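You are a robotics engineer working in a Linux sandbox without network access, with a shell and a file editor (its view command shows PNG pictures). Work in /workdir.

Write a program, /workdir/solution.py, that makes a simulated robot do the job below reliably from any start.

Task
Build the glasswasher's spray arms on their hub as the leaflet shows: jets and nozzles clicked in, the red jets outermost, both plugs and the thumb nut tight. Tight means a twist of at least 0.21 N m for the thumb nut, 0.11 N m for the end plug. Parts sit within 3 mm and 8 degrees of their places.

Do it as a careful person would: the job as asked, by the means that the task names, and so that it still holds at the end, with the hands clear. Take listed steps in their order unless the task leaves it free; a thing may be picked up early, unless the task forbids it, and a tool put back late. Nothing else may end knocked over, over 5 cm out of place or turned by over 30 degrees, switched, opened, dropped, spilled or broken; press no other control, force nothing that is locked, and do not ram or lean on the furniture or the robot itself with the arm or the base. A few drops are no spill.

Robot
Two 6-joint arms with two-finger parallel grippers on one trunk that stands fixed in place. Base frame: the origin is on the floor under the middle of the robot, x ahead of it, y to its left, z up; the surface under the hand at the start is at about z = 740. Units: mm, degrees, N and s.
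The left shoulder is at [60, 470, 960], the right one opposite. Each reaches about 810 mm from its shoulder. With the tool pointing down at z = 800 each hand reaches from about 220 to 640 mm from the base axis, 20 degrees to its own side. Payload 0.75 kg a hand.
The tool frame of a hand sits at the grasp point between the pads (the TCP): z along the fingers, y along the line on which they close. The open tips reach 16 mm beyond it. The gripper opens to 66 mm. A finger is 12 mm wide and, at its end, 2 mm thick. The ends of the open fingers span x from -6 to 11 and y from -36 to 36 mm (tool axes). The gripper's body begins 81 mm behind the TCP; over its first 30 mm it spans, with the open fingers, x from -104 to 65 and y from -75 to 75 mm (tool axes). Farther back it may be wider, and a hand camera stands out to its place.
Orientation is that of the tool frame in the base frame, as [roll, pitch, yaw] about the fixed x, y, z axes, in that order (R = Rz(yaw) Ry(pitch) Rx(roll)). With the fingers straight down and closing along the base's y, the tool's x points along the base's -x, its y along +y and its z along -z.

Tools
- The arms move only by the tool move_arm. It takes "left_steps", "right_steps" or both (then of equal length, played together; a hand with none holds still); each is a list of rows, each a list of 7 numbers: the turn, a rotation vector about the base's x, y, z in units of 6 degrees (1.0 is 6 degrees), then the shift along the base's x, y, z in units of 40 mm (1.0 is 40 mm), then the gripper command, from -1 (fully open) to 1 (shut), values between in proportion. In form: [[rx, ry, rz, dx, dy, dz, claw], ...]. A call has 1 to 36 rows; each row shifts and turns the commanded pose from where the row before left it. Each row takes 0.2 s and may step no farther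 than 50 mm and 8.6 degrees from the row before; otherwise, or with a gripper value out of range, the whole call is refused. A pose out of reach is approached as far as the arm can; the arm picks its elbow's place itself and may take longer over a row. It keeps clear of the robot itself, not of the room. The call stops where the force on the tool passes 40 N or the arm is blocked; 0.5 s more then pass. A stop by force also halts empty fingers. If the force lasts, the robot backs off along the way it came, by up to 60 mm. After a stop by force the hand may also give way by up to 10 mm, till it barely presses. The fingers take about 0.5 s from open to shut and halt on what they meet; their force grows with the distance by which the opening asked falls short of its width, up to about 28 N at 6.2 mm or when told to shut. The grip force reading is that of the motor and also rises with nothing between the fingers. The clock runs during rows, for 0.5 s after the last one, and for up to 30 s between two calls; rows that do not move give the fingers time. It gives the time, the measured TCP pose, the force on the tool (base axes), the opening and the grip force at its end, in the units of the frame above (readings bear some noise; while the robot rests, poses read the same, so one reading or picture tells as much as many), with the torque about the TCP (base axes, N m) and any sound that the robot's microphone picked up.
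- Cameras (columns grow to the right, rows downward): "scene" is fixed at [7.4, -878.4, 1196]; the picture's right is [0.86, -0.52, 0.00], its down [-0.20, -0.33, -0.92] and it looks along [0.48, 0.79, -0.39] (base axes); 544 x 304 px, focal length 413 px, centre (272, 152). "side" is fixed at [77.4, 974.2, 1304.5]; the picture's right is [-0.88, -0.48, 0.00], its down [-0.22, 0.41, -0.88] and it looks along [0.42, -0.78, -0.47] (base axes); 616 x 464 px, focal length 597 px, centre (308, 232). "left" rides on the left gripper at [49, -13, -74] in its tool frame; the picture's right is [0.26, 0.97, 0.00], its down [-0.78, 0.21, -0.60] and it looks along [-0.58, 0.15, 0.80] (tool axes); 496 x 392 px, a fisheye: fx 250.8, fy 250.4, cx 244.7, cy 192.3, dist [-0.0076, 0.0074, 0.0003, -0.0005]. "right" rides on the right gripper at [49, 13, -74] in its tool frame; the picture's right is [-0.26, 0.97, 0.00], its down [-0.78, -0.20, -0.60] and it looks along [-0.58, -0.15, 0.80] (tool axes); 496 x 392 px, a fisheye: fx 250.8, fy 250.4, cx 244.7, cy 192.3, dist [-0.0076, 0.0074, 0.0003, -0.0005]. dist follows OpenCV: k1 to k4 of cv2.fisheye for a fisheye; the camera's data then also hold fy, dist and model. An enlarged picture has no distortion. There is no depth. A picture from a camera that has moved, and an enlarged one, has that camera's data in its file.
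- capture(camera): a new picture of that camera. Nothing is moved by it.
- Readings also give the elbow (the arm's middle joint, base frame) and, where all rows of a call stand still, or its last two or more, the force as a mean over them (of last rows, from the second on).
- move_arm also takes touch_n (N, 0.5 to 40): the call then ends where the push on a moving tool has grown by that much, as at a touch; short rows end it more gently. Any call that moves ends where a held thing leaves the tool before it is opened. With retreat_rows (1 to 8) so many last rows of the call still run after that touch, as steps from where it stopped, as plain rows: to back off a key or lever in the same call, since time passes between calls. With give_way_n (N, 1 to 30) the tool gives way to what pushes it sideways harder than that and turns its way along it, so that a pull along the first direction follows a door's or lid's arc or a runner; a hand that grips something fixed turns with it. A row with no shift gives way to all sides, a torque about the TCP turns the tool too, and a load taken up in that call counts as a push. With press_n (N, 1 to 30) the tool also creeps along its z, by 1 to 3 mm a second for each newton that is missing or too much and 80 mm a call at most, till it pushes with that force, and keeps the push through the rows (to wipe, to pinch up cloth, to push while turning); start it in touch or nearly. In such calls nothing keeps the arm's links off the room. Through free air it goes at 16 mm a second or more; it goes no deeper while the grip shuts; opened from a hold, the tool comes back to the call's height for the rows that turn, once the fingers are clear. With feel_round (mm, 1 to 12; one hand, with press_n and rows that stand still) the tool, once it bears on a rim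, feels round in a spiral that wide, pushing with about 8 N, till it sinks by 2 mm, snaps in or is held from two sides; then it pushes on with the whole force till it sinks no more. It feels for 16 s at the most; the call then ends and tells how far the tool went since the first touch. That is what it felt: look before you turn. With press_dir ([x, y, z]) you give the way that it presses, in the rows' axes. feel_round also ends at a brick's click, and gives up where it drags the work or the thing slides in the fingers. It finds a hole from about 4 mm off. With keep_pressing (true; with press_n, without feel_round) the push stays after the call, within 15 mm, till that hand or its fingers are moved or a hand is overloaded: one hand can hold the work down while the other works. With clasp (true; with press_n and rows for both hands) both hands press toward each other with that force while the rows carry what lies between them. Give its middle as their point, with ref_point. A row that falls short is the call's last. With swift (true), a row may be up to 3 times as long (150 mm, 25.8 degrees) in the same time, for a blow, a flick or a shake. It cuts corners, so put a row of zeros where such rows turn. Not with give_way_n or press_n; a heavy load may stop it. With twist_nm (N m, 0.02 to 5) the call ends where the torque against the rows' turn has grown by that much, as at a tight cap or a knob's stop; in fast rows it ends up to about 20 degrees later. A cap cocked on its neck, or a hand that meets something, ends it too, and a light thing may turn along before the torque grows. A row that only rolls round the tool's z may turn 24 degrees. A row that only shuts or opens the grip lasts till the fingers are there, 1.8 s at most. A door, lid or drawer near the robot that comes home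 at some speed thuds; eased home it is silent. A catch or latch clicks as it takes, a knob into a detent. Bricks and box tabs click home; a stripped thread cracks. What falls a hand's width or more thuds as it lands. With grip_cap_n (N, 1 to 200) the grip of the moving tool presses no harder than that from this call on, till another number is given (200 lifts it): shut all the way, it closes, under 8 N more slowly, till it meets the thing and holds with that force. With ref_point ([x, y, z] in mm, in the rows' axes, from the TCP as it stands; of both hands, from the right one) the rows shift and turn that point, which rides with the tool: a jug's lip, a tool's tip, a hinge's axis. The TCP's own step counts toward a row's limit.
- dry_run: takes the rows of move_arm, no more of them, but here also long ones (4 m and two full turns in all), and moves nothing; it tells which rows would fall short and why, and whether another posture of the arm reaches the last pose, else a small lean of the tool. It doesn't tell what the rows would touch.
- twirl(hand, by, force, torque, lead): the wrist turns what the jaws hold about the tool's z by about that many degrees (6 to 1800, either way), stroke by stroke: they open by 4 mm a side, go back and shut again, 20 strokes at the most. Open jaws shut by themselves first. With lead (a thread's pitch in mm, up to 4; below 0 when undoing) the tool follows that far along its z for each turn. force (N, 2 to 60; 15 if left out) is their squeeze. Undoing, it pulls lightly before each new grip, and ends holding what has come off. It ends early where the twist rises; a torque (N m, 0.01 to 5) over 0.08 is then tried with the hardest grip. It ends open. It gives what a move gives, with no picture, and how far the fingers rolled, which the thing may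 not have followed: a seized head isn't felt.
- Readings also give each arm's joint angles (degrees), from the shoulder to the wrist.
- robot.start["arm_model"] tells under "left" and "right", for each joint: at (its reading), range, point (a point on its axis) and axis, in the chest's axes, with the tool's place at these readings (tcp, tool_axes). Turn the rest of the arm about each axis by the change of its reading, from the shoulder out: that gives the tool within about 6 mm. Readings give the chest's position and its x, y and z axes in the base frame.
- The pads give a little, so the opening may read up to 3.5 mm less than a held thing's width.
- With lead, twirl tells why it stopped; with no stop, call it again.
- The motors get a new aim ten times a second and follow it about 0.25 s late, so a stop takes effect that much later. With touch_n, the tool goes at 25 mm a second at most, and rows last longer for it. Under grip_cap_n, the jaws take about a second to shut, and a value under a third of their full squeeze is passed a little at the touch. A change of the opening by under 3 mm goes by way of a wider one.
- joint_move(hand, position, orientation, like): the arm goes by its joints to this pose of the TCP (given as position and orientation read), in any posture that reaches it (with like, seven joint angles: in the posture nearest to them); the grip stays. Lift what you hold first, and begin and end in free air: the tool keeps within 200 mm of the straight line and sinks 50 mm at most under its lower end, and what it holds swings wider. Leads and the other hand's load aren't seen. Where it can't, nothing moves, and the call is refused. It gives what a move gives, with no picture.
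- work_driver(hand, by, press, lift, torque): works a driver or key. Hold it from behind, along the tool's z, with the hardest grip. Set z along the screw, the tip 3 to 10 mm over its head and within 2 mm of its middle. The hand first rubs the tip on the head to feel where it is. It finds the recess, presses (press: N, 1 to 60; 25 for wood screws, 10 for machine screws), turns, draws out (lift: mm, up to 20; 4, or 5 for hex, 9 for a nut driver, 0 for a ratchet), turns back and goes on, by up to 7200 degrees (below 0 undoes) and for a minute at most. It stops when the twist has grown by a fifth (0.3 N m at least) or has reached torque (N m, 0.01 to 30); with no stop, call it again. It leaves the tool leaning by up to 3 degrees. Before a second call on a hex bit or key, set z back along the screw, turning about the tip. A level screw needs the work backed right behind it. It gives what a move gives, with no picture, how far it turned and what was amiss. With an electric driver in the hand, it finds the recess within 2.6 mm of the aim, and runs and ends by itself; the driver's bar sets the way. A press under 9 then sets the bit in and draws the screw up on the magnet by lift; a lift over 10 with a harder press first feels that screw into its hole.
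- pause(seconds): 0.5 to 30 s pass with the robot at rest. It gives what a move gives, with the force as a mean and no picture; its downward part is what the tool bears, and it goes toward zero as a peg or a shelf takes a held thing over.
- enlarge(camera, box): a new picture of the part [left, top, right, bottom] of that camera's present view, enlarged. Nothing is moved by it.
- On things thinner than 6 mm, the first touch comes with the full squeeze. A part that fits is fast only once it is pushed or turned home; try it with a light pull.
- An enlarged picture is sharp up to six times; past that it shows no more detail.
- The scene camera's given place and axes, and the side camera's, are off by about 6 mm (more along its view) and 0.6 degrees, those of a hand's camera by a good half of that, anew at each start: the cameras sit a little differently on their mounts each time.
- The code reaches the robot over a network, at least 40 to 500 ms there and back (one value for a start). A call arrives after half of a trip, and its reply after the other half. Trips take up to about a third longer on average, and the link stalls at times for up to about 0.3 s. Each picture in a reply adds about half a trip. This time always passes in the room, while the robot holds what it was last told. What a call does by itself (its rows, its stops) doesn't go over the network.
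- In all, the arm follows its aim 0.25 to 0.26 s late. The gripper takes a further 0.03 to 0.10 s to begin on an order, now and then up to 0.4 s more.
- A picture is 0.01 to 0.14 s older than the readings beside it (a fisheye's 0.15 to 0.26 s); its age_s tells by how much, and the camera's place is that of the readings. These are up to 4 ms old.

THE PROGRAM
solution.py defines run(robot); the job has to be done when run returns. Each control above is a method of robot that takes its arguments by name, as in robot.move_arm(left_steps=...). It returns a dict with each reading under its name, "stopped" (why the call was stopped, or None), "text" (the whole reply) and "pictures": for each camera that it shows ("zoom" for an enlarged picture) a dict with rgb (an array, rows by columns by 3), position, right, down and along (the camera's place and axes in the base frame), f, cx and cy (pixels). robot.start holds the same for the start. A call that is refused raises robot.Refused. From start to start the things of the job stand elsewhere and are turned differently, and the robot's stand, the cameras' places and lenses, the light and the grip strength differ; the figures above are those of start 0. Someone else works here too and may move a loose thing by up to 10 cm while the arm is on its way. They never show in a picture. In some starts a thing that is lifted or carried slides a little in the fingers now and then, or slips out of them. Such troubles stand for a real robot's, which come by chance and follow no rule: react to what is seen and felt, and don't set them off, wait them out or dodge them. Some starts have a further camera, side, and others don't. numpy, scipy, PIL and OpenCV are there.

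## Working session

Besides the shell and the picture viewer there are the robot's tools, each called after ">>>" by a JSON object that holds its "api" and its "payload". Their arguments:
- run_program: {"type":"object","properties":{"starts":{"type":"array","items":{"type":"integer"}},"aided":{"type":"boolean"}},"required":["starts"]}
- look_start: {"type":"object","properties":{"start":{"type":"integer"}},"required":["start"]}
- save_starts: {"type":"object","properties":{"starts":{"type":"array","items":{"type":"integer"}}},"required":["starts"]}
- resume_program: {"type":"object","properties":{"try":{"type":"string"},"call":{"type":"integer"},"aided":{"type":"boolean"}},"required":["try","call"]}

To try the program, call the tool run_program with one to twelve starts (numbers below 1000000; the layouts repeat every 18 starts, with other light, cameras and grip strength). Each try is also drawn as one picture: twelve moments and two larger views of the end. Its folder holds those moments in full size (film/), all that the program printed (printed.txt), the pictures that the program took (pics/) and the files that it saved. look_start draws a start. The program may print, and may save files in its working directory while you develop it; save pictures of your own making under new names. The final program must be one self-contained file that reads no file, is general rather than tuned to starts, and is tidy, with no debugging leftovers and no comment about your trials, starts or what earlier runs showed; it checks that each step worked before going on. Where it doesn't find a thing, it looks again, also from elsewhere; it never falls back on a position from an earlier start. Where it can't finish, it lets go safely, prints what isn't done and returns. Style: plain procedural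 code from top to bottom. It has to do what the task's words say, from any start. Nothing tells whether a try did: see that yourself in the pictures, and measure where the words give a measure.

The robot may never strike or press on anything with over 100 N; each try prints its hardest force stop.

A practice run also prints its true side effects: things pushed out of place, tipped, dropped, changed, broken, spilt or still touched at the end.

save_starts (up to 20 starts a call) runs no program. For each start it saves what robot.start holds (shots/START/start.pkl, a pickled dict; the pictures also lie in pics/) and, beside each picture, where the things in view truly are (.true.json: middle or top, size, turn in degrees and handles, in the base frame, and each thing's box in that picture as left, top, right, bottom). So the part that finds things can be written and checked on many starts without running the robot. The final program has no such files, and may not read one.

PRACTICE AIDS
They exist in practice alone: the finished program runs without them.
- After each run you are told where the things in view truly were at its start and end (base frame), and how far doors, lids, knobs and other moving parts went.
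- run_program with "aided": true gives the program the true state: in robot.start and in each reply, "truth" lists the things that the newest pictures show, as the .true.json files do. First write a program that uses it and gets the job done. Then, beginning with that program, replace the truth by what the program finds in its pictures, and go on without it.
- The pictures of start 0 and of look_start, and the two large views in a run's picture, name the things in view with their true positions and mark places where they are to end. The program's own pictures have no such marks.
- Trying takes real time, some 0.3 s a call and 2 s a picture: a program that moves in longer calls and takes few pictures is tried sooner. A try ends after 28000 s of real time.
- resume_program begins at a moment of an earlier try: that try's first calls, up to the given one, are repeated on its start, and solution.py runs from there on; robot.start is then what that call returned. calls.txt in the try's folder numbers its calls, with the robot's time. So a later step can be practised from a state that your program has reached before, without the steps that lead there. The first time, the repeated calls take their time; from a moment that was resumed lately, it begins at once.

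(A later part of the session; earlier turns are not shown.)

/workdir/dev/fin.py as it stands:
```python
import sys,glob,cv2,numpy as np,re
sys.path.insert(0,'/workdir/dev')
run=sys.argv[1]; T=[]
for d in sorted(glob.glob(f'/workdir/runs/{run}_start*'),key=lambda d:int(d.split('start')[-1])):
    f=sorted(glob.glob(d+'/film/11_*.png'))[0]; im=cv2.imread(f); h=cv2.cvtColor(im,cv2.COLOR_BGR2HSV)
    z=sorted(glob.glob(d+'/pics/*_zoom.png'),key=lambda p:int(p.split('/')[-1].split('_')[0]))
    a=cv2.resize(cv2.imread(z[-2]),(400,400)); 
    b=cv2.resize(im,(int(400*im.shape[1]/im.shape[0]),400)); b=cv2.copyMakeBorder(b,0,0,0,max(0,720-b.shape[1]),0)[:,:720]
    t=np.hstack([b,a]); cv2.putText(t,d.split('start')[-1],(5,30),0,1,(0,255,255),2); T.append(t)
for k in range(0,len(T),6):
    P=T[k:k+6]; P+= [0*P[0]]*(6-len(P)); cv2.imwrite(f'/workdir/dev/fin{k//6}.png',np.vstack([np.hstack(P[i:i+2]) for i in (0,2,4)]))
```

View /workdir/dev/fin0.png

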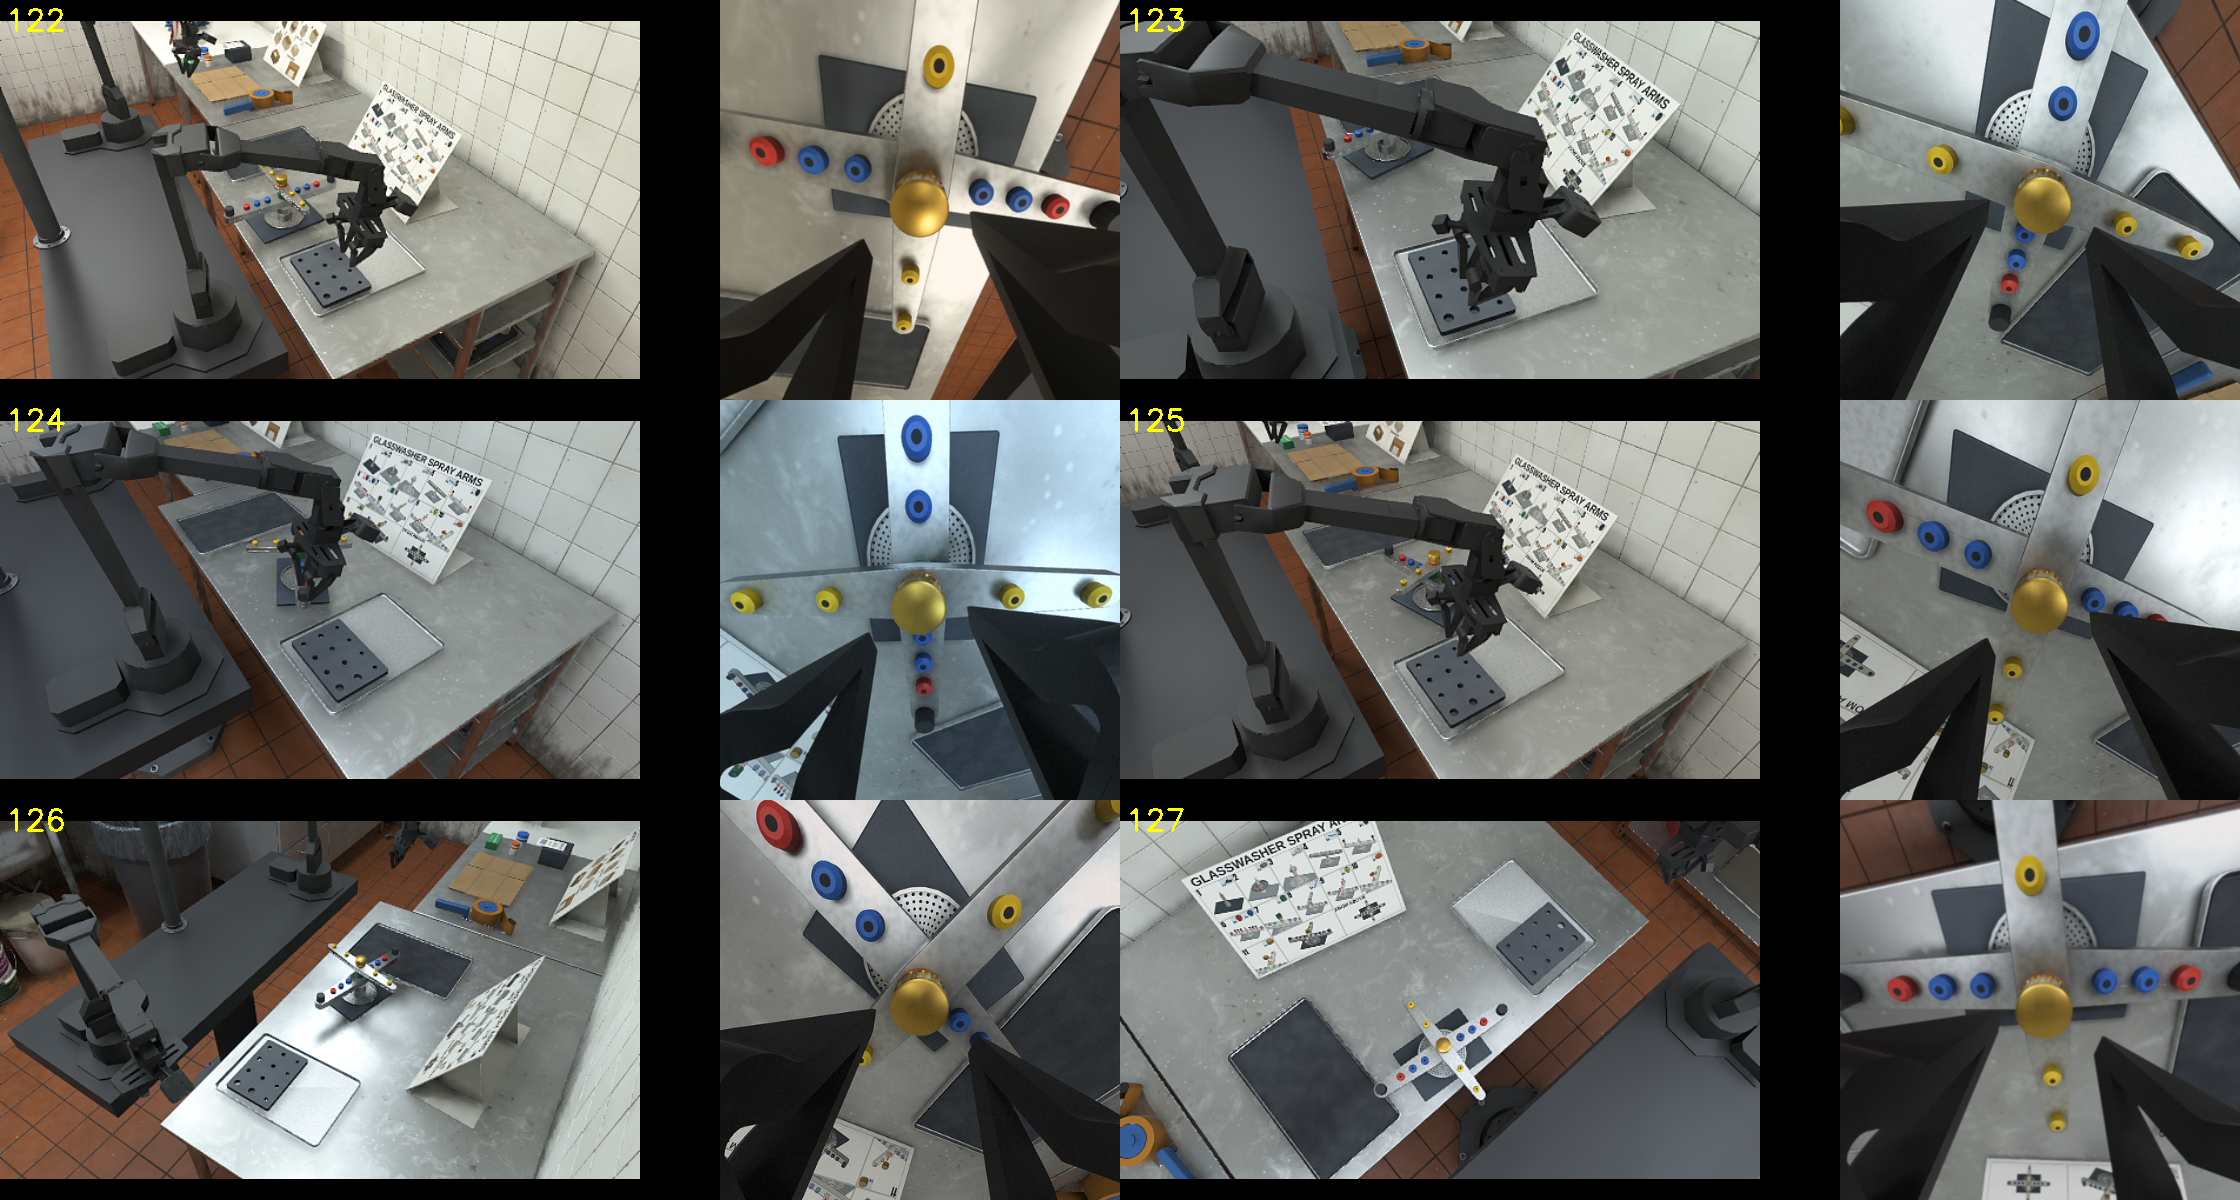

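View /workdir/dev/fin1.png

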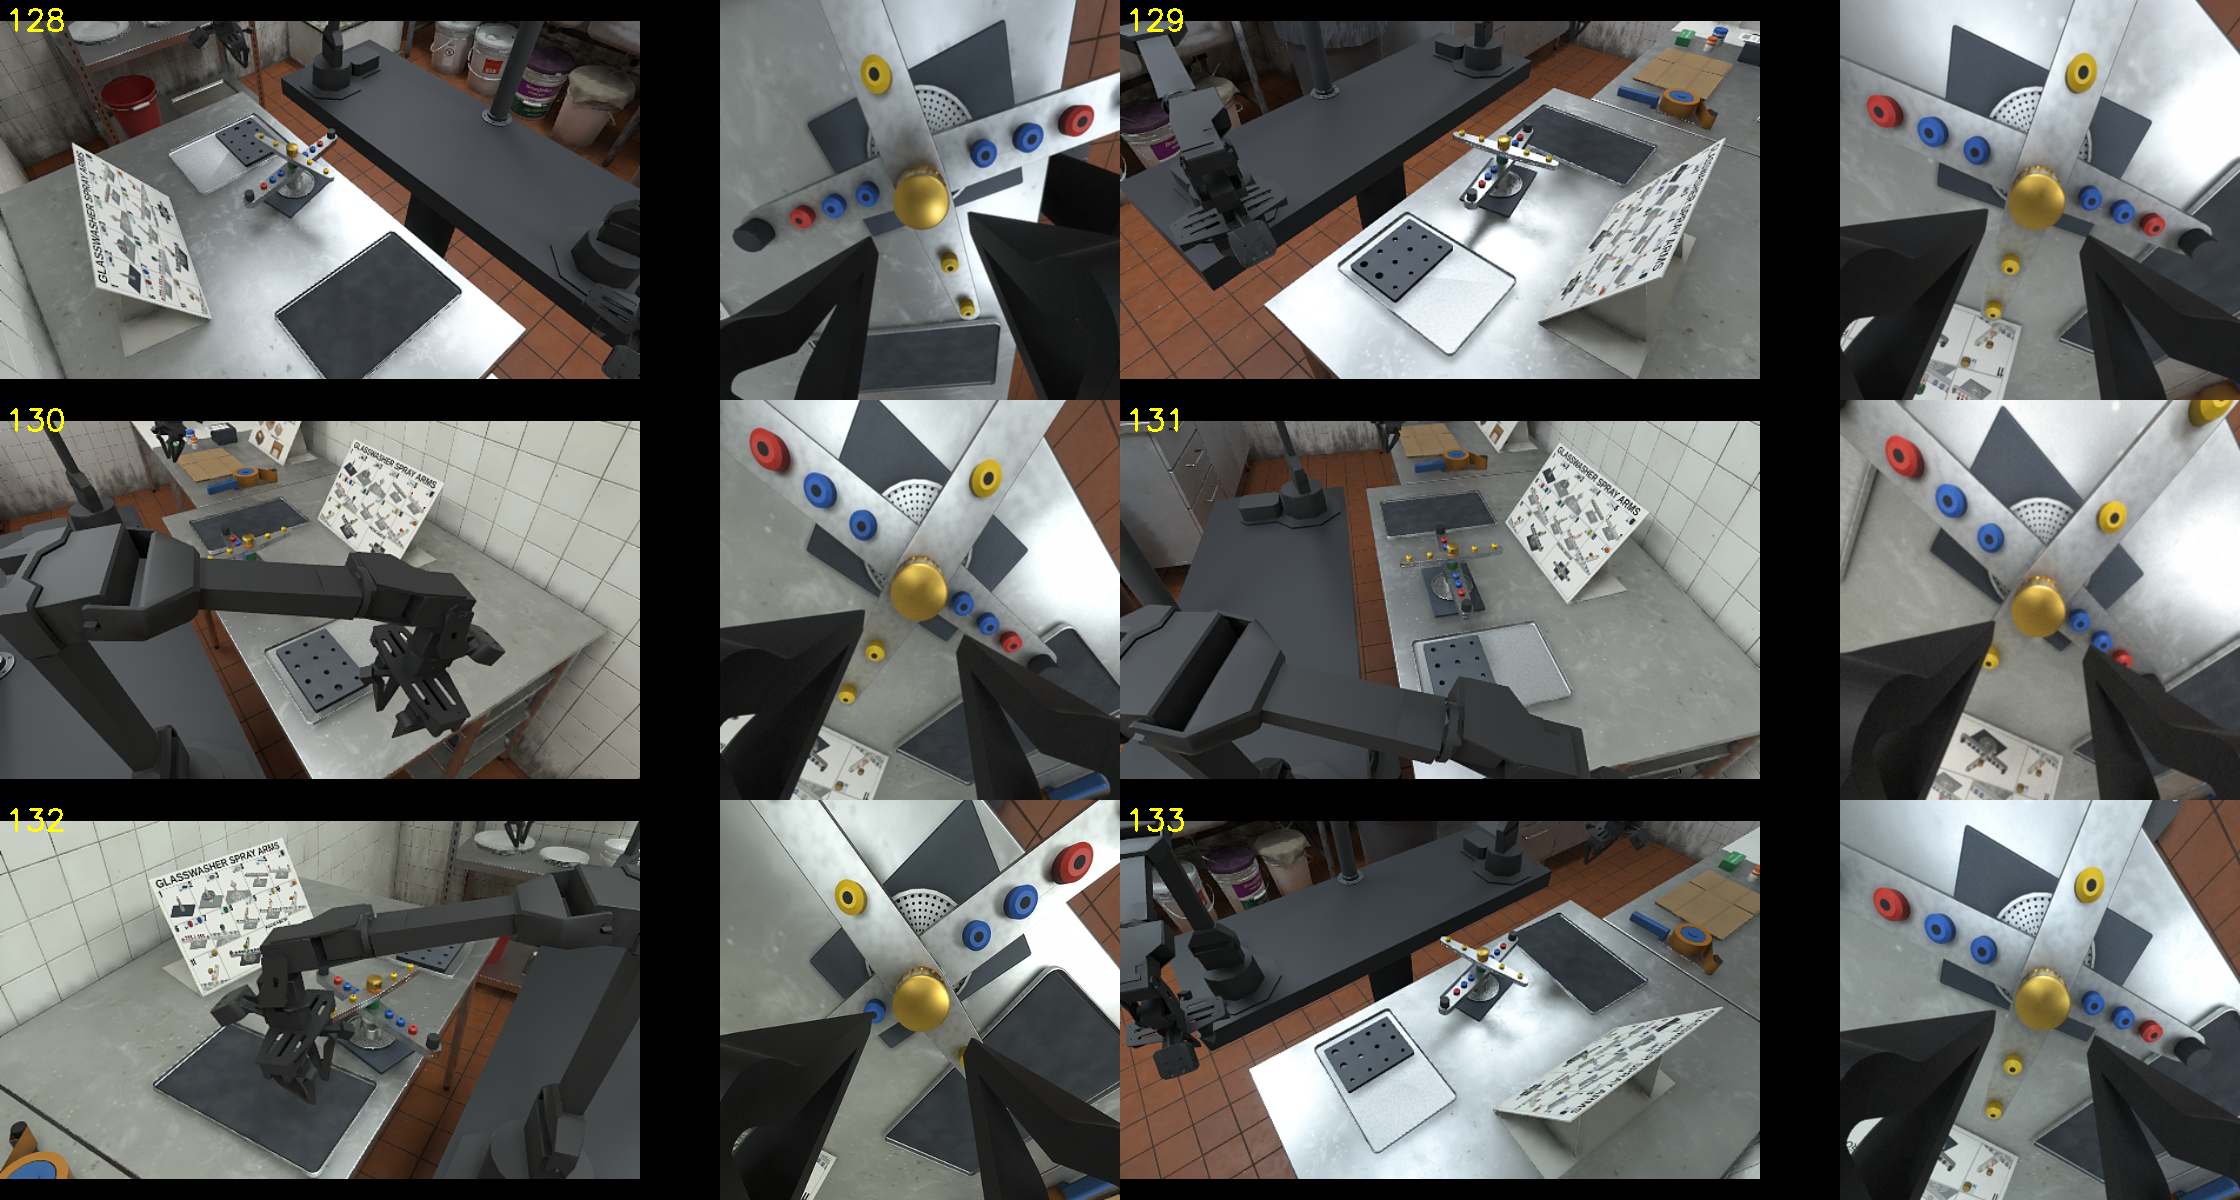

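>>> {"api": "run_program", "payload": {"starts": [134,135,136,137,138,139,140,141,142,143,144,145]}}

```text
start 134: the program ran to its end; ended at 1537 s after 901 calls; force stops 0; side effects: none; picture: runs/043_start134/film.png
truly, at the start (base frame, mm): spray arm hub middle [496.0, 166.0, 816.0], turned -96.0 degrees; scrap screen middle [555.0, -270.0, 757.0], turned -90.0 degrees; bearing ring middle [543.0, 598.0, 746.0], turned 150.0 degrees; wash arm middle [653.0, 121.0, 751.0], turned -95.0 degrees; spacer sleeve middle [456.0, 374.0, 761.0], turned -171.0 degrees; rinse arm middle [490.0, 440.0, 756.0], turned -90.0 degrees; thrust washer middle [439.0, 501.0, 752.0], turned -152.0 degrees; thumb nut middle [380.0, 105.0, 750.0], turned 103.0 degrees; wash jet middle [398.0, -302.0, 758.0], turned -28.0 degrees; wash jet middle [528.0, -138.0, 755.0], turned -131.0 degrees; wash jet middle [653.0, -344.0, 751.0], turned -163.0 degrees; wash jet middle [290.0, -144.0, 751.0], turned -109.0 degrees; drive jet middle [375.0, -382.0, 751.0], turned -141.0 degrees; drive jet middle [484.0, -163.0, 755.0], turned 117.0 degrees; end plug middle [702.0, -163.0, 756.0], turned 22.0 degrees; end plug middle [273.0, -188.0, 756.0], turned 67.0 degrees
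truly, at the end (base frame, mm): spray arm hub middle [348.0, 168.0, 816.0], turned -98.0 degrees; scrap screen middle [348.0, 168.0, 766.0], turned -85.0 degrees; bearing ring middle [347.0, 168.0, 801.0], turned 88.0 degrees; wash arm middle [348.0, 169.0, 818.0], turned -99.0 degrees; spacer sleeve middle [347.0, 168.0, 842.0], turned 157.0 degrees; rinse arm middle [348.0, 169.0, 863.0], turned -95.0 degrees; thrust washer middle [347.0, 169.0, 875.0], turned 148.0 degrees; thumb nut middle [348.0, 168.0, 889.0], turned 107.0 degrees; wash jet middle [335.0, 90.0, 831.0], turned -154.0 degrees; wash jet middle [360.0, 248.0, 831.0], turned 90.0 degrees; wash jet middle [340.0, 121.0, 831.0], turned -110.0 degrees; wash jet middle [355.0, 216.0, 831.0], turned -99.0 degrees; drive jet middle [365.0, 279.0, 831.0], turned -53.0 degrees; drive jet middle [330.0, 58.0, 831.0], turned -177.0 degrees; end plug middle [373.0, 329.0, 835.0], turned -178.0 degrees; end plug middle [322.0, 9.0, 835.0], turned 95.0 degrees
The spray arms are built.

start 135: the program ran to its end; ended at 288 s after 181 calls; force stops 0; side effects: none; picture: runs/043_start135/film.png
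truly, at the start (base frame, mm): spray arm hub middle [579.0, 80.0, 816.0], turned -2.0 degrees; scrap screen middle [554.0, -293.0, 757.0], turned -53.0 degrees; bearing ring middle [645.0, 509.0, 755.0], turned 25.0 degrees; wash arm middle [476.0, 335.0, 759.0], turned -5.0 degrees; spacer sleeve middle [613.0, 224.0, 753.0], turned -47.0 degrees; rinse arm middle [412.0, 208.0, 748.0], turned -82.0 degrees; thrust washer middle [514.0, 482.0, 752.0], turned 123.0 degrees; thumb nut middle [509.0, -101.0, 750.0], turned -180.0 degrees; wash jet middle [318.0, -30.0, 751.0], turned -129.0 degrees; wash jet middle [549.0, -463.0, 751.0], turned -3.0 degrees; wash jet middle [681.0, -245.0, 751.0], turned 69.0 degrees; wash jet middle [486.0, -446.0, 751.0], turned 82.0 degrees; drive jet middle [429.0, -423.0, 751.0], turned 21.0 degrees; drive jet middle [603.0, -95.0, 751.0], turned 30.0 degrees; end plug middle [436.0, 58.0, 756.0], turned 48.0 degrees; end plug middle [329.0, -122.0, 756.0], turned 7.0 degrees
truly, at the end (base frame, mm): spray arm hub middle [391.0, 156.0, 816.0], turned -5.0 degrees; scrap screen middle [391.0, 156.0, 766.0], turned -76.0 degrees; bearing ring middle [637.0, 513.0, 755.0], turned 25.0 degrees; wash arm middle [468.0, 337.0, 759.0], turned -5.0 degrees; spacer sleeve middle [613.0, 224.0, 753.0], turned -47.0 degrees; rinse arm middle [471.0, 420.0, 756.0], turned -90.0 degrees; thrust washer middle [506.0, 485.0, 752.0], turned 123.0 degrees; thumb nut middle [509.0, -101.0, 750.0], turned -180.0 degrees; wash jet middle [318.0, -30.0, 751.0], turned -129.0 degrees; wash jet middle [549.0, -463.0, 751.0], turned -3.0 degrees; wash jet middle [681.0, -245.0, 751.0], turned 69.0 degrees; wash jet middle [486.0, -446.0, 751.0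], turned 82.0 degrees; drive jet middle [429.0, -423.0, 751.0], turned 21.0 degrees; drive jet middle [603.0, -95.0, 751.0], turned 30.0 degrees; end plug middle [298.0, -59.0, 756.0], turned 7.0 degrees; end plug middle [329.0, -122.0, 756.0], turned 7.0 degrees
Stopped: the bearing ring is stuck fast where it lies
Not done: bearing ring, wash arm, end plug, end plug, red jet, red jet, blue jet, blue jet, blue jet, blue jet, spacer sleeve, rinse arm, nozzle, nozzle, nozzle, nozzle, thrust washer, thumb nut

start 136: the program ran to its end; ended at 1684 s after 1006 calls; force stops 0; side effects: none; picture: runs/043_start136/film.png
truly, at the start (base frame, mm): spray arm hub middle [572.0, 144.0, 816.0], turned -49.0 degrees; scrap screen middle [555.0, -220.0, 757.0], turned -90.0 degrees; bearing ring middle [503.0, 323.0, 746.0], turned 28.0 degrees; wash arm middle [512.0, 435.0, 759.0], turned -2.0 degrees; spacer sleeve middle [338.0, 277.0, 753.0], turned 98.0 degrees; rinse arm middle [515.0, 510.0, 756.0], turned -92.0 degrees; thrust washer middle [335.0, 204.0, 744.0], turned -64.0 degrees; thumb nut middle [361.0, 72.0, 750.0], turned -135.0 degrees; wash jet middle [303.0, 66.0, 751.0], turned -23.0 degrees; wash jet middle [667.0, -85.0, 751.0], turned 15.0 degrees; wash jet middle [514.0, -99.0, 755.0], turned 48.0 degrees; wash jet middle [434.0, -26.0, 751.0], turned -105.0 degrees; drive jet middle [404.0, -397.0, 751.0], turned 7.0 degrees; drive jet middle [372.0, -305.0, 751.0], turned -39.0 degrees; end plug middle [579.0, -331.0, 756.0], turned -101.0 degrees; end plug middle [332.0, -29.0, 756.0], turned -18.0 degrees
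truly, at the end (base frame, mm): spray arm hub middle [410.0, 257.0, 816.0], turned -55.0 degrees; scrap screen middle [410.0, 257.0, 766.0], turned 51.0 degrees; bearing ring middle [410.0, 257.0, 801.0], turned 16.0 degrees; wash arm middle [410.0, 257.0, 818.0], turned -57.0 degrees; spacer sleeve middle [410.0, 257.0, 842.0], turned 107.0 degrees; rinse arm middle [410.0, 257.0, 863.0], turned -56.0 degrees; thrust washer middle [409.0, 257.0, 875.0], turned -100.0 degrees; thumb nut middle [410.0, 257.0, 889.0], turned 143.0 degrees; wash jet middle [436.0, 217.0, 831.0], turned 42.0 degrees; wash jet middle [366.0, 324.0, 831.0], turned 125.0 degrees; wash jet middle [454.0, 190.0, 831.0], turned 88.0 degrees; wash jet middle [383.0, 297.0, 831.0], turned -71.0 degrees; drive jet middle [472.0, 164.0, 831.0], turned 82.0 degrees; drive jet middle [348.0, 350.0, 831.0], turned 59.0 degrees; end plug middle [321.0, 392.0, 835.0], turned -16.0 degrees; end plug middle [499.0, 122.0, 835.0], turned 9.0 degrees
The spray arms are built.

start 137: the program ran to its end; ended at 1653 s after 839 calls; force stops 0; side effects: none; picture: runs/043_start137/film.png
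truly, at the start (base frame, mm): spray arm hub middle [568.0, 61.0, 816.0], turned -123.0 degrees; scrap screen middle [555.0, -270.0, 757.0], turned -90.0 degrees; bearing ring middle [633.0, 236.0, 746.0], turned 73.0 degrees; wash arm middle [355.0, 97.0, 751.0], turned 88.0 degrees; spacer sleeve middle [461.0, 273.0, 753.0], turned 118.0 degrees; rinse arm middle [486.0, 466.0, 756.0], turned 91.0 degrees; thrust washer middle [566.0, 219.0, 744.0], turned 86.0 degrees; thumb nut middle [597.0, -144.0, 754.0], turned 49.0 degrees; wash jet middle [281.0, -268.0, 751.0], turned -134.0 degrees; wash jet middle [483.0, -354.0, 751.0], turned -151.0 degrees; wash jet middle [436.0, -126.0, 756.0], turned -81.0 degrees; wash jet middle [718.0, -162.0, 751.0], turned -65.0 degrees; drive jet middle [411.0, -442.0, 751.0], turned -88.0 degrees; drive jet middle [307.0, -374.0, 751.0], turned -15.0 degrees; end plug middle [311.0, -226.0, 760.0], turned 159.0 degrees; end plug middle [293.0, -30.0, 756.0], turned -116.0 degrees
truly, at the end (base frame, mm): spray arm hub middle [400.0, 114.0, 816.0], turned -118.0 degrees; scrap screen middle [400.0, 113.0, 766.0], turned -5.0 degrees; bearing ring middle [399.0, 114.0, 801.0], turned 53.0 degrees; wash arm middle [400.0, 114.0, 818.0], turned 63.0 degrees; spacer sleeve middle [399.0, 114.0, 842.0], turned 93.0 degrees; rinse arm middle [400.0, 114.0, 863.0], turned 64.0 degrees; thrust washer middle [399.0, 114.0, 875.0], turned 119.0 degrees; thumb nut middle [400.0, 114.0, 889.0], turned 79.0 degrees; wash jet middle [364.0, 42.0, 831.0], turned -72.0 degrees; wash jet middle [421.0, 156.0, 831.0], turned 176.0 degrees; wash jet middle [378.0, 71.0, 831.0], turned -82.0 degrees; wash jet middle [435.0, 185.0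, 831.0], turned 51.0 degrees; drive jet middle [350.0, 13.0, 831.0], turned -27.0 degrees; drive jet middle [450.0, 214.0, 831.0], turned -25.0 degrees; end plug middle [472.0, 258.0, 835.0], turned -80.0 degrees; end plug middle [327.0, -31.0, 835.0], turned -101.0 degrees
The spray arms are built.

start 138: the program ran to its end; ended at 1558 s after 884 calls; force stops 0; side effects: none; picture: runs/043_start138/film.png
truly, at the start (base frame, mm): spray arm hub middle [495.0, 150.0, 816.0], turned -90.0 degrees; scrap screen middle [555.0, -220.0, 757.0], turned -90.0 degrees; bearing ring middle [671.0, 549.0, 754.0], turned -163.0 degrees; wash arm middle [498.0, 399.0, 759.0], turned -6.0 degrees; spacer sleeve middle [456.0, 293.0, 753.0], turned 136.0 degrees; rinse arm middle [505.0, 474.0, 756.0], turned -96.0 degrees; thrust washer middle [502.0, 682.0, 744.0], turned -59.0 degrees; thumb nut middle [660.0, -119.0, 750.0], turned -28.0 degrees; wash jet middle [313.0, -176.0, 755.0], turned -15.0 degrees; wash jet middle [540.0, -13.0, 751.0], turned 132.0 degrees; wash jet middle [287.0, 50.0, 751.0], turned 149.0 degrees; wash jet middle [393.0, 45.0, 751.0], turned 126.0 degrees; drive jet middle [348.0, 74.0, 751.0], turned -33.0 degrees; drive jet middle [333.0, 22.0, 751.0], turned -48.0 degrees; end plug middle [578.0, -344.0, 752.0], turned -8.0 degrees; end plug middle [440.0, -361.0, 756.0], turned -136.0 degrees
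truly, at the end (base frame, mm): spray arm hub middle [397.0, 150.0, 816.0], turned -86.0 degrees; scrap screen middle [397.0, 150.0, 766.0], turned -99.0 degrees; bearing ring middle [397.0, 150.0, 801.0], turned 123.0 degrees; wash arm middle [397.0, 150.0, 818.0], turned -85.0 degrees; spacer sleeve middle [397.0, 150.0, 842.0], turned 117.0 degrees; rinse arm middle [397.0, 150.0, 863.0], turned -86.0 degrees; thrust washer middle [397.0, 150.0, 875.0], turned -128.0 degrees; thumb nut middle [397.0, 150.0, 889.0], turned -2.0 degrees; wash jet middle [404.0, 71.0, 831.0], turned 56.0 degrees; wash jet middle [390.0, 230.0, 831.0], turned 112.0 degrees; wash jet middle [401.0, 102.0, 831.0], turned 155.0 degrees; wash jet middle [393.0, 198.0, 831.0], turned 136.0 degrees; drive jet middle [407.0, 39.0, 831.0], turned -34.0 degrees; drive jet middle [387.0, 262.0, 831.0], turned 3.0 degrees; end plug middle [382.0, 312.0, 835.0], turned -10.0 degrees; end plug middle [412.0, -11.0, 835.0], turned -77.0 degrees
The spray arms are built.

start 139: the program ran to its end; ended at 2213 s after 1017 calls; force stops 0; side effects: none; picture: runs/043_start139/film.png
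truly, at the start (base frame, mm): spray arm hub middle [556.0, 146.0, 816.0], turned -126.0 degrees; scrap screen middle [605.0, -270.0, 757.0], turned -90.0 degrees; bearing ring middle [505.0, 632.0, 746.0], turned -14.0 degrees; wash arm middle [515.0, 359.0, 759.0], turned 0.0 degrees; spacer sleeve middle [483.0, 483.0, 761.0], turned 168.0 degrees; rinse arm middle [515.0, 434.0, 756.0], turned -90.0 degrees; thrust washer middle [580.0, 531.0, 752.0], turned -105.0 degrees; thumb nut middle [632.0, -28.0, 750.0], turned -12.0 degrees; wash jet middle [321.0, -307.0, 751.0], turned -45.0 degrees; wash jet middle [658.0, -128.0, 755.0], turned 101.0 degrees; wash jet middle [412.0, 93.0, 751.0], turned 13.0 degrees; wash jet middle [400.0, -80.0, 751.0], turned -24.0 degrees; drive jet middle [458.0, -447.0, 751.0], turned 63.0 degrees; drive jet middle [371.0, 91.0, 751.0], turned -139.0 degrees; end plug middle [326.0, -255.0, 756.0], turned -136.0 degrees; end plug middle [345.0, -409.0, 756.0], turned -91.0 degrees
truly, at the end (base frame, mm): spray arm hub middle [454.0, 165.0, 816.0], turned -124.0 degrees; scrap screen middle [453.0, 165.0, 766.0], turned -35.0 degrees; bearing ring middle [453.0, 165.0, 801.0], turned -73.0 degrees; wash arm middle [453.0, 165.0, 818.0], turned -126.0 degrees; spacer sleeve middle [453.0, 165.0, 842.0], turned 132.0 degrees; rinse arm middle [453.0, 165.0, 863.0], turned -124.0 degrees; thrust washer middle [453.0, 165.0, 875.0], turned 128.0 degrees; thumb nut middle [454.0, 165.0, 889.0], turned 4.0 degrees; wash jet middle [482.0, 204.0, 831.0], turned -26.0 degrees; wash jet middle [406.0, 100.0, 831.0], turned 137.0 degrees; wash jet middle [500.0, 230.0, 831.0], turned 23.0 degrees; wash jet middle [425.0, 126.0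, 831.0], turned -18.0 degrees; drive jet middle [519.0, 255.0, 831.0], turned 82.0 degrees; drive jet middle [387.0, 74.0, 831.0], turned -132.0 degrees; end plug middle [358.0, 34.0, 835.0], turned -65.0 degrees; end plug middle [549.0, 296.0, 835.0], turned -46.0 degrees
The spray arms are built.

start 140: the program ran to its end; ended at 2042 s after 1065 calls; force stops 0; side effects: none; picture: runs/043_start140/film.png
truly, at the start (base frame, mm): spray arm hub middle [534.0, 27.0, 816.0], turned 4.0 degrees; scrap screen middle [555.0, -420.0, 757.0], turned -90.0 degrees; bearing ring middle [601.0, 450.0, 746.0], turned -108.0 degrees; wash arm middle [515.0, 189.0, 759.0], turned 0.0 degrees; spacer sleeve middle [663.0, 336.0, 761.0], turned 112.0 degrees; rinse arm middle [515.0, 264.0, 756.0], turned -90.0 degrees; thrust washer middle [315.0, 94.0, 744.0], turned -156.0 degrees; thumb nut middle [320.0, -581.0, 750.0], turned -144.0 degrees; wash jet middle [394.0, -13.0, 751.0], turned -83.0 degrees; wash jet middle [633.0, -134.0, 751.0], turned -116.0 degrees; wash jet middle [374.0, -275.0, 756.0], turned 9.0 degrees; wash jet middle [567.0, -177.0, 751.0], turned 50.0 degrees; drive jet middle [648.0, -222.0, 751.0], turned -136.0 degrees; drive jet middle [273.0, -418.0, 751.0], turned 52.0 degrees; end plug middle [366.0, -223.0, 756.0], turned 122.0 degrees; end plug middle [276.0, -362.0, 756.0], turned -47.0 degrees
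truly, at the end (base frame, mm): spray arm hub middle [395.0, -115.0, 816.0], turned 3.0 degrees; scrap screen middle [395.0, -115.0, 766.0], turned -46.0 degrees; bearing ring middle [394.0, -115.0, 801.0], turned -126.0 degrees; wash arm middle [395.0, -115.0, 818.0], turned 1.0 degrees; spacer sleeve middle [395.0, -115.0, 842.0], turned 44.0 degrees; rinse arm middle [394.0, -115.0, 863.0], turned -177.0 degrees; thrust washer middle [395.0, -114.0, 875.0], turned -172.0 degrees; thumb nut middle [395.0, -115.0, 889.0], turned -70.0 degrees; wash jet middle [443.0, -114.0, 831.0], turned -112.0 degrees; wash jet middle [475.0, -114.0, 831.0], turned -96.0 degrees; wash jet middle [347.0, -115.0, 831.0], turned -28.0 degrees; wash jet middle [315.0, -116.0, 831.0], turned 35.0 degrees; drive jet middle [283.0, -116.0, 831.0], turned -107.0 degrees; end plug middle [233.0, -117.0, 835.0], turned 162.0 degrees; end plug middle [557.0, -113.0, 835.0], turned -137.0 degrees; rinse nozzle middle [388.0, 0.0, 873.0], turned 65.0 degrees
The spray arms are built.

start 141: the program ran to its end; ended at 1492 s after 887 calls; force stops 0; side effects: none; picture: runs/043_start141/film.png
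truly, at the start (base frame, mm): spray arm hub middle [448.0, -51.0, 816.0], turned -162.0 degrees; scrap screen middle [547.0, -433.0, 757.0], turned 8.0 degrees; bearing ring middle [488.0, 86.0, 746.0], turned 178.0 degrees; wash arm middle [494.0, 265.0, 759.0], turned 6.0 degrees; spacer sleeve middle [407.0, 92.0, 753.0], turned 102.0 degrees; rinse arm middle [486.0, 340.0, 756.0], turned -84.0 degrees; thrust washer middle [344.0, 413.0, 752.0], turned 87.0 degrees; thumb nut middle [649.0, -74.0, 750.0], turned -16.0 degrees; wash jet middle [445.0, -276.0, 756.0], turned 158.0 degrees; wash jet middle [592.0, -219.0, 751.0], turned -107.0 degrees; wash jet middle [287.0, -372.0, 751.0], turned -1.0 degrees; wash jet middle [596.0, -142.0, 751.0], turned 15.0 degrees; drive jet middle [458.0, -227.0, 751.0], turned 65.0 degrees; drive jet middle [572.0, -548.0, 751.0], turned -121.0 degrees; end plug middle [386.0, -188.0, 756.0], turned 129.0 degrees; end plug middle [663.0, -353.0, 756.0], turned -34.0 degrees
truly, at the end (base frame, mm): spray arm hub middle [390.0, 91.0, 816.0], turned -158.0 degrees; scrap screen middle [390.0, 90.0, 766.0], turned 114.0 degrees; bearing ring middle [390.0, 90.0, 801.0], turned 165.0 degrees; wash arm middle [390.0, 90.0, 818.0], turned 22.0 degrees; spacer sleeve middle [391.0, 91.0, 842.0], turned 102.0 degrees; rinse arm middle [390.0, 91.0, 863.0], turned -159.0 degrees; thrust washer middle [390.0, 91.0, 875.0], turned 50.0 degrees; thumb nut middle [390.0, 91.0, 889.0], turned 17.0 degrees; wash jet middle [316.0, 60.0, 831.0], turned 149.0 degrees; wash jet middle [346.0, 72.0, 831.0], turned -66.0 degrees; wash jet middle [435.0, 109.0, 831.0], turned 111.0 degrees; wash jet middle [464.0, 121.0, 831.0],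 turned 131.0 degrees; drive jet middle [494.0, 133.0, 831.0], turned 112.0 degrees; drive jet middle [287.0, 48.0, 831.0], turned -39.0 degrees; end plug middle [240.0, 29.0, 835.0], turned -178.0 degrees; end plug middle [540.0, 152.0, 835.0], turned 60.0 degrees
The spray arms are built.

start 142: the program ran to its end; ended at 1524 s after 929 calls; force stops 0; side effects: none; picture: runs/043_start142/film.png
truly, at the start (base frame, mm): spray arm hub middle [471.0, -297.0, 816.0], turned -119.0 degrees; scrap screen middle [555.0, -620.0, 757.0], turned -90.0 degrees; bearing ring middle [436.0, -8.0, 754.0], turned 172.0 degrees; wash arm middle [516.0, -104.0, 751.0], turned -173.0 degrees; spacer sleeve middle [389.0, 240.0, 753.0], turned -44.0 degrees; rinse arm middle [465.0, 89.0, 756.0], turned -90.0 degrees; thrust washer middle [609.0, 262.0, 744.0], turned -128.0 degrees; thumb nut middle [593.0, -500.0, 754.0], turned -71.0 degrees; wash jet middle [640.0, -493.0, 751.0], turned 138.0 degrees; wash jet middle [348.0, -782.0, 751.0], turned 101.0 degrees; wash jet middle [559.0, -446.0, 751.0], turned 154.0 degrees; wash jet middle [519.0, -726.0, 751.0], turned -13.0 degrees; drive jet middle [427.0, -453.0, 751.0], turned -111.0 degrees; drive jet middle [434.0, -730.0, 751.0], turned -74.0 degrees; end plug middle [284.0, -372.0, 756.0], turned -118.0 degrees; end plug middle [281.0, -430.0, 756.0], turned 164.0 degrees
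truly, at the end (base frame, mm): spray arm hub middle [468.0, -299.0, 816.0], turned -120.0 degrees; scrap screen middle [468.0, -299.0, 766.0], turned -41.0 degrees; bearing ring middle [468.0, -299.0, 801.0], turned 100.0 degrees; wash arm middle [468.0, -299.0, 818.0], turned -122.0 degrees; spacer sleeve middle [469.0, -299.0, 842.0], turned -105.0 degrees; rinse arm middle [468.0, -299.0, 863.0], turned -120.0 degrees; thrust washer middle [468.0, -299.0, 875.0], turned 159.0 degrees; thumb nut middle [468.0, -299.0, 889.0], turned -54.0 degrees; wash jet middle [426.0, -367.0, 831.0], turned 157.0 degrees; wash jet middle [493.0, -258.0, 831.0], turned 178.0 degrees; wash jet middle [510.0, -231.0, 831.0], turned -165.0 degrees; wash jet middle [443.0, -340.0, 831.0], turned 34.0 degrees; drive jet middle [527.0, -204.0, 831.0], turned -164.0 degrees; drive jet middle [409.0, -395.0, 831.0], turned -26.0 degrees; end plug middle [383.0, -437.0, 835.0], turned -126.0 degrees; end plug middle [553.0, -161.0, 835.0], turned -94.0 degrees
The spray arms are built.

start 143: the program ran to its end; ended at 1383 s after 801 calls; force stops 0; side effects: none; picture: runs/043_start143/film.png
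truly, at the start (base frame, mm): spray arm hub middle [562.0, -186.0, 816.0], turned 109.0 degrees; scrap screen middle [555.0, -520.0, 757.0], turned -90.0 degrees; bearing ring middle [484.0, 20.0, 746.0], turned 43.0 degrees; wash arm middle [490.0, 115.0, 759.0], turned 0.0 degrees; spacer sleeve middle [461.0, 354.0, 753.0], turned 129.0 degrees; rinse arm middle [490.0, 190.0, 756.0], turned -90.0 degrees; thrust washer middle [523.0, 365.0, 744.0], turned 32.0 degrees; thumb nut middle [403.0, -656.0, 750.0], turned 59.0 degrees; wash jet middle [422.0, -320.0, 751.0], turned -167.0 degrees; wash jet middle [484.0, -378.0, 755.0], turned 109.0 degrees; wash jet middle [556.0, -632.0, 751.0], turned -39.0 degrees; wash jet middle [592.0, -409.0, 755.0], turned -153.0 degrees; drive jet middle [312.0, -185.0, 751.0], turned -105.0 degrees; drive jet middle [381.0, -327.0, 751.0], turned -116.0 degrees; end plug middle [329.0, -324.0, 756.0], turned -4.0 degrees; end plug middle [475.0, -656.0, 756.0], turned -84.0 degrees
truly, at the end (base frame, mm): spray arm hub middle [504.0, -219.0, 816.0], turned 108.0 degrees; scrap screen middle [504.0, -220.0, 766.0], turned -60.0 degrees; bearing ring middle [504.0, -220.0, 801.0], turned 42.0 degrees; wash arm middle [504.0, -219.0, 818.0], turned 106.0 degrees; spacer sleeve middle [504.0, -219.0, 842.0], turned 45.0 degrees; rinse arm middle [504.0, -220.0, 863.0], turned 107.0 degrees; thrust washer middle [504.0, -219.0, 875.0], turned -105.0 degrees; thumb nut middle [504.0, -219.0, 889.0], turned 116.0 degrees; wash jet middle [526.0, -296.0, 831.0], turned -121.0 degrees; wash jet middle [482.0, -142.0, 831.0], turned 148.0 degrees; wash jet middle [517.0, -266.0, 831.0], turned 21.0 degrees; wash jet middle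 [491.0, -173.0, 831.0], turned -103.0 degrees; drive jet middle [535.0, -327.0, 831.0], turned -134.0 degrees; drive jet middle [473.0, -112.0, 831.0], turned -102.0 degrees; end plug middle [460.0, -64.0, 835.0], turned -24.0 degrees; end plug middle [549.0, -375.0, 835.0], turned -31.0 degrees
The spray arms are built.

start 144: the program ran to its end; ended at 1649 s after 876 calls; force stops 0; side effects: none; picture: runs/043_start144/film.png
truly, at the start (base frame, mm): spray arm hub middle [501.0, 114.0, 816.0], turned 77.0 degrees; scrap screen middle [551.0, -278.0, 757.0], turned -90.0 degrees; bearing ring middle [695.0, 560.0, 746.0], turned -22.0 degrees; wash arm middle [509.0, 306.0, 759.0], turned -1.0 degrees; spacer sleeve middle [344.0, 477.0, 761.0], turned -119.0 degrees; rinse arm middle [511.0, 381.0, 756.0], turned -91.0 degrees; thrust washer middle [339.0, 149.0, 744.0], turned 96.0 degrees; thumb nut middle [268.0, -389.0, 750.0], turned 133.0 degrees; wash jet middle [581.0, -59.0, 751.0], turned 150.0 degrees; wash jet middle [322.0, -77.0, 751.0], turned -138.0 degrees; wash jet middle [276.0, 37.0, 751.0], turned 13.0 degrees; wash jet middle [321.0, 4.0, 751.0], turned 120.0 degrees; drive jet middle [599.0, -106.0, 751.0], turned -171.0 degrees; end plug middle [414.0, -117.0, 756.0], turned 151.0 degrees; end plug middle [522.0, -437.0, 756.0], turned 15.0 degrees; rinse nozzle middle [696.0, -218.0, 750.0], turned 76.0 degrees
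truly, at the end (base frame, mm): spray arm hub middle [409.0, 135.0, 816.0], turned 73.0 degrees; scrap screen middle [409.0, 136.0, 766.0], turned -102.0 degrees; bearing ring middle [408.0, 135.0, 801.0], turned -92.0 degrees; wash arm middle [408.0, 135.0, 818.0], turned -106.0 degrees; spacer sleeve middle [409.0, 135.0, 842.0], turned -168.0 degrees; rinse arm middle [409.0, 136.0, 863.0], turned -106.0 degrees; thrust washer middle [408.0, 135.0, 875.0], turned 168.0 degrees; thumb nut middle [409.0, 135.0, 889.0], turned 69.0 degrees; wash jet middle [387.0, 58.0, 831.0], turned -176.0 degrees; wash jet middle [421.0, 181.0, 831.0], turned -172.0 degrees; wash jet middle [395.0, 89.0, 831.0], turned 10.0 degrees; wash jet middle [430.0, 212.0, 831.0], turned 116.0 degrees; drive jet middle [439.0, 243.0, 831.0], turned -92.0 degrees; end plug middle [364.0, -21.0, 835.0], turned 177.0 degrees; end plug middle [452.0, 291.0, 835.0], turned 70.0 degrees; rinse nozzle middle [466.0, 120.0, 873.0], turned 134.0 degrees
The spray arms are built.

start 145: the program ran to its end; ended at 1616 s after 872 calls; force stops 0; side effects: none; picture: runs/043_start145/film.png
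truly, at the start (base frame, mm): spray arm hub middle [545.0, 0.0, 816.0], turned -90.0 degrees; scrap screen middle [605.0, -370.0, 757.0], turned -90.0 degrees; bearing ring middle [623.0, 161.0, 746.0], turned 68.0 degrees; wash arm middle [540.0, 265.0, 759.0], turned 0.0 degrees; spacer sleeve middle [539.0, 140.0, 753.0], turned -57.0 degrees; rinse arm middle [540.0, 340.0, 756.0], turned -90.0 degrees; thrust washer middle [339.0, 200.0, 744.0], turned 75.0 degrees; thumb nut middle [582.0, -507.0, 750.0], turned 11.0 degrees; wash jet middle [367.0, -259.0, 755.0], turned 58.0 degrees; wash jet middle [432.0, -148.0, 751.0], turned 72.0 degrees; wash jet middle [337.0, -393.0, 751.0], turned 15.0 degrees; wash jet middle [367.0, -309.0, 755.0], turned 89.0 degrees; drive jet middle [575.0, -191.0, 751.0], turned -94.0 degrees; drive jet middle [379.0, -45.0, 751.0], turned 122.0 degrees; end plug middle [525.0, -183.0, 756.0], turned 77.0 degrees; end plug middle [546.0, -271.0, 760.0], turned -11.0 degrees
truly, at the end (base frame, mm): spray arm hub middle [425.0, 77.0, 816.0], turned -91.0 degrees; scrap screen middle [425.0, 76.0, 766.0], turned -77.0 degrees; bearing ring middle [425.0, 77.0, 801.0], turned 49.0 degrees; wash arm middle [425.0, 77.0, 818.0], turned -91.0 degrees; spacer sleeve middle [425.0, 77.0, 842.0], turned -65.0 degrees; rinse arm middle [425.0, 77.0, 863.0], turned -91.0 degrees; thrust washer middle [425.0, 77.0, 875.0], turned 113.0 degrees; thumb nut middle [425.0, 77.0, 889.0], turned 138.0 degrees; wash jet middle [426.0, 157.0, 831.0], turned 176.0 degrees; wash jet middle [424.0, 29.0, 831.0], turned 77.0 degrees; wash jet middle [425.0, 125.0, 831.0], turned 33.0 degrees; wash jet middle [424.0, -3.0, 831.0], turned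 143.0 degrees; drive jet middle [426.0, 189.0, 831.0], turned -60.0 degrees; drive jet middle [424.0, -35.0, 831.0], turned 133.0 degrees; end plug middle [427.0, 239.0, 835.0], turned 148.0 degrees; end plug middle [423.0, -85.0, 835.0], turned 31.0 degrees
The spray arms are built.
```

```bash
cd /workdir; python3 dev/fin.py 043; ls runs | grep -E "start(9|27|45|63|81|99|135)$"; ls dev
```

```text
014_start9
024_start9
029_start27
030_start27
031_start27
032_start27
039_start99
043_start135
ba.py
ba2.py
ba3.py
ba_009_start0.pkl
ba_009_start1.pkl
ba_009_start2.pkl
cov.py
e1.py
e2.py
e3.py
e4.py
e5.py
e6.py
ed.py
err0.py
fin.py
fin0.png
fin1.png
final.py
fr.py
g.py
kin.py
l.sh
lag.py
ld.py
leaf.png
lib0.py
m_scene_0.png
m_scene_1.png
m_side_0.png
m_side_1.png
mk.sh
mkfinal.sh
mnt.py
mont.py
o.png
o1.png
plan.txt
plot.py
pz.py
resume.txt
s.py
solution_039.py
solution_041.py
src
src_028
src_029
src_033
src_035
src_036
src_037
src_039
src_041
st.py
t_102.py
t_108.py
t_109.py
t_76.py
t_all.py
t_c2.py
t_cal.py
t_cal2.py
t_cal3.py
t_det.py
t_dim.py
t_dim2.py
t_draw.py
t_fin.py
t_find.py
t_k.py
t_lag.py
t_lag2.py
t_lag3.py
t_lag4.py
t_ly.py
t_m.py
t_m2.py
t_mem.py
t_noz.py
t_nut.py
t_o.py
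t_plan.py
t_plug.py
t_prop.py
t_prop2.py
t_rep.py
t_scr.py
t_v.py
t_x.py
v.py
x1.py
x2.py
x3.py
x4.py
x5.py
x6.py
x7.py
x8.py
x9.py
y1.py
z0.png
z1.png
z2.png
```

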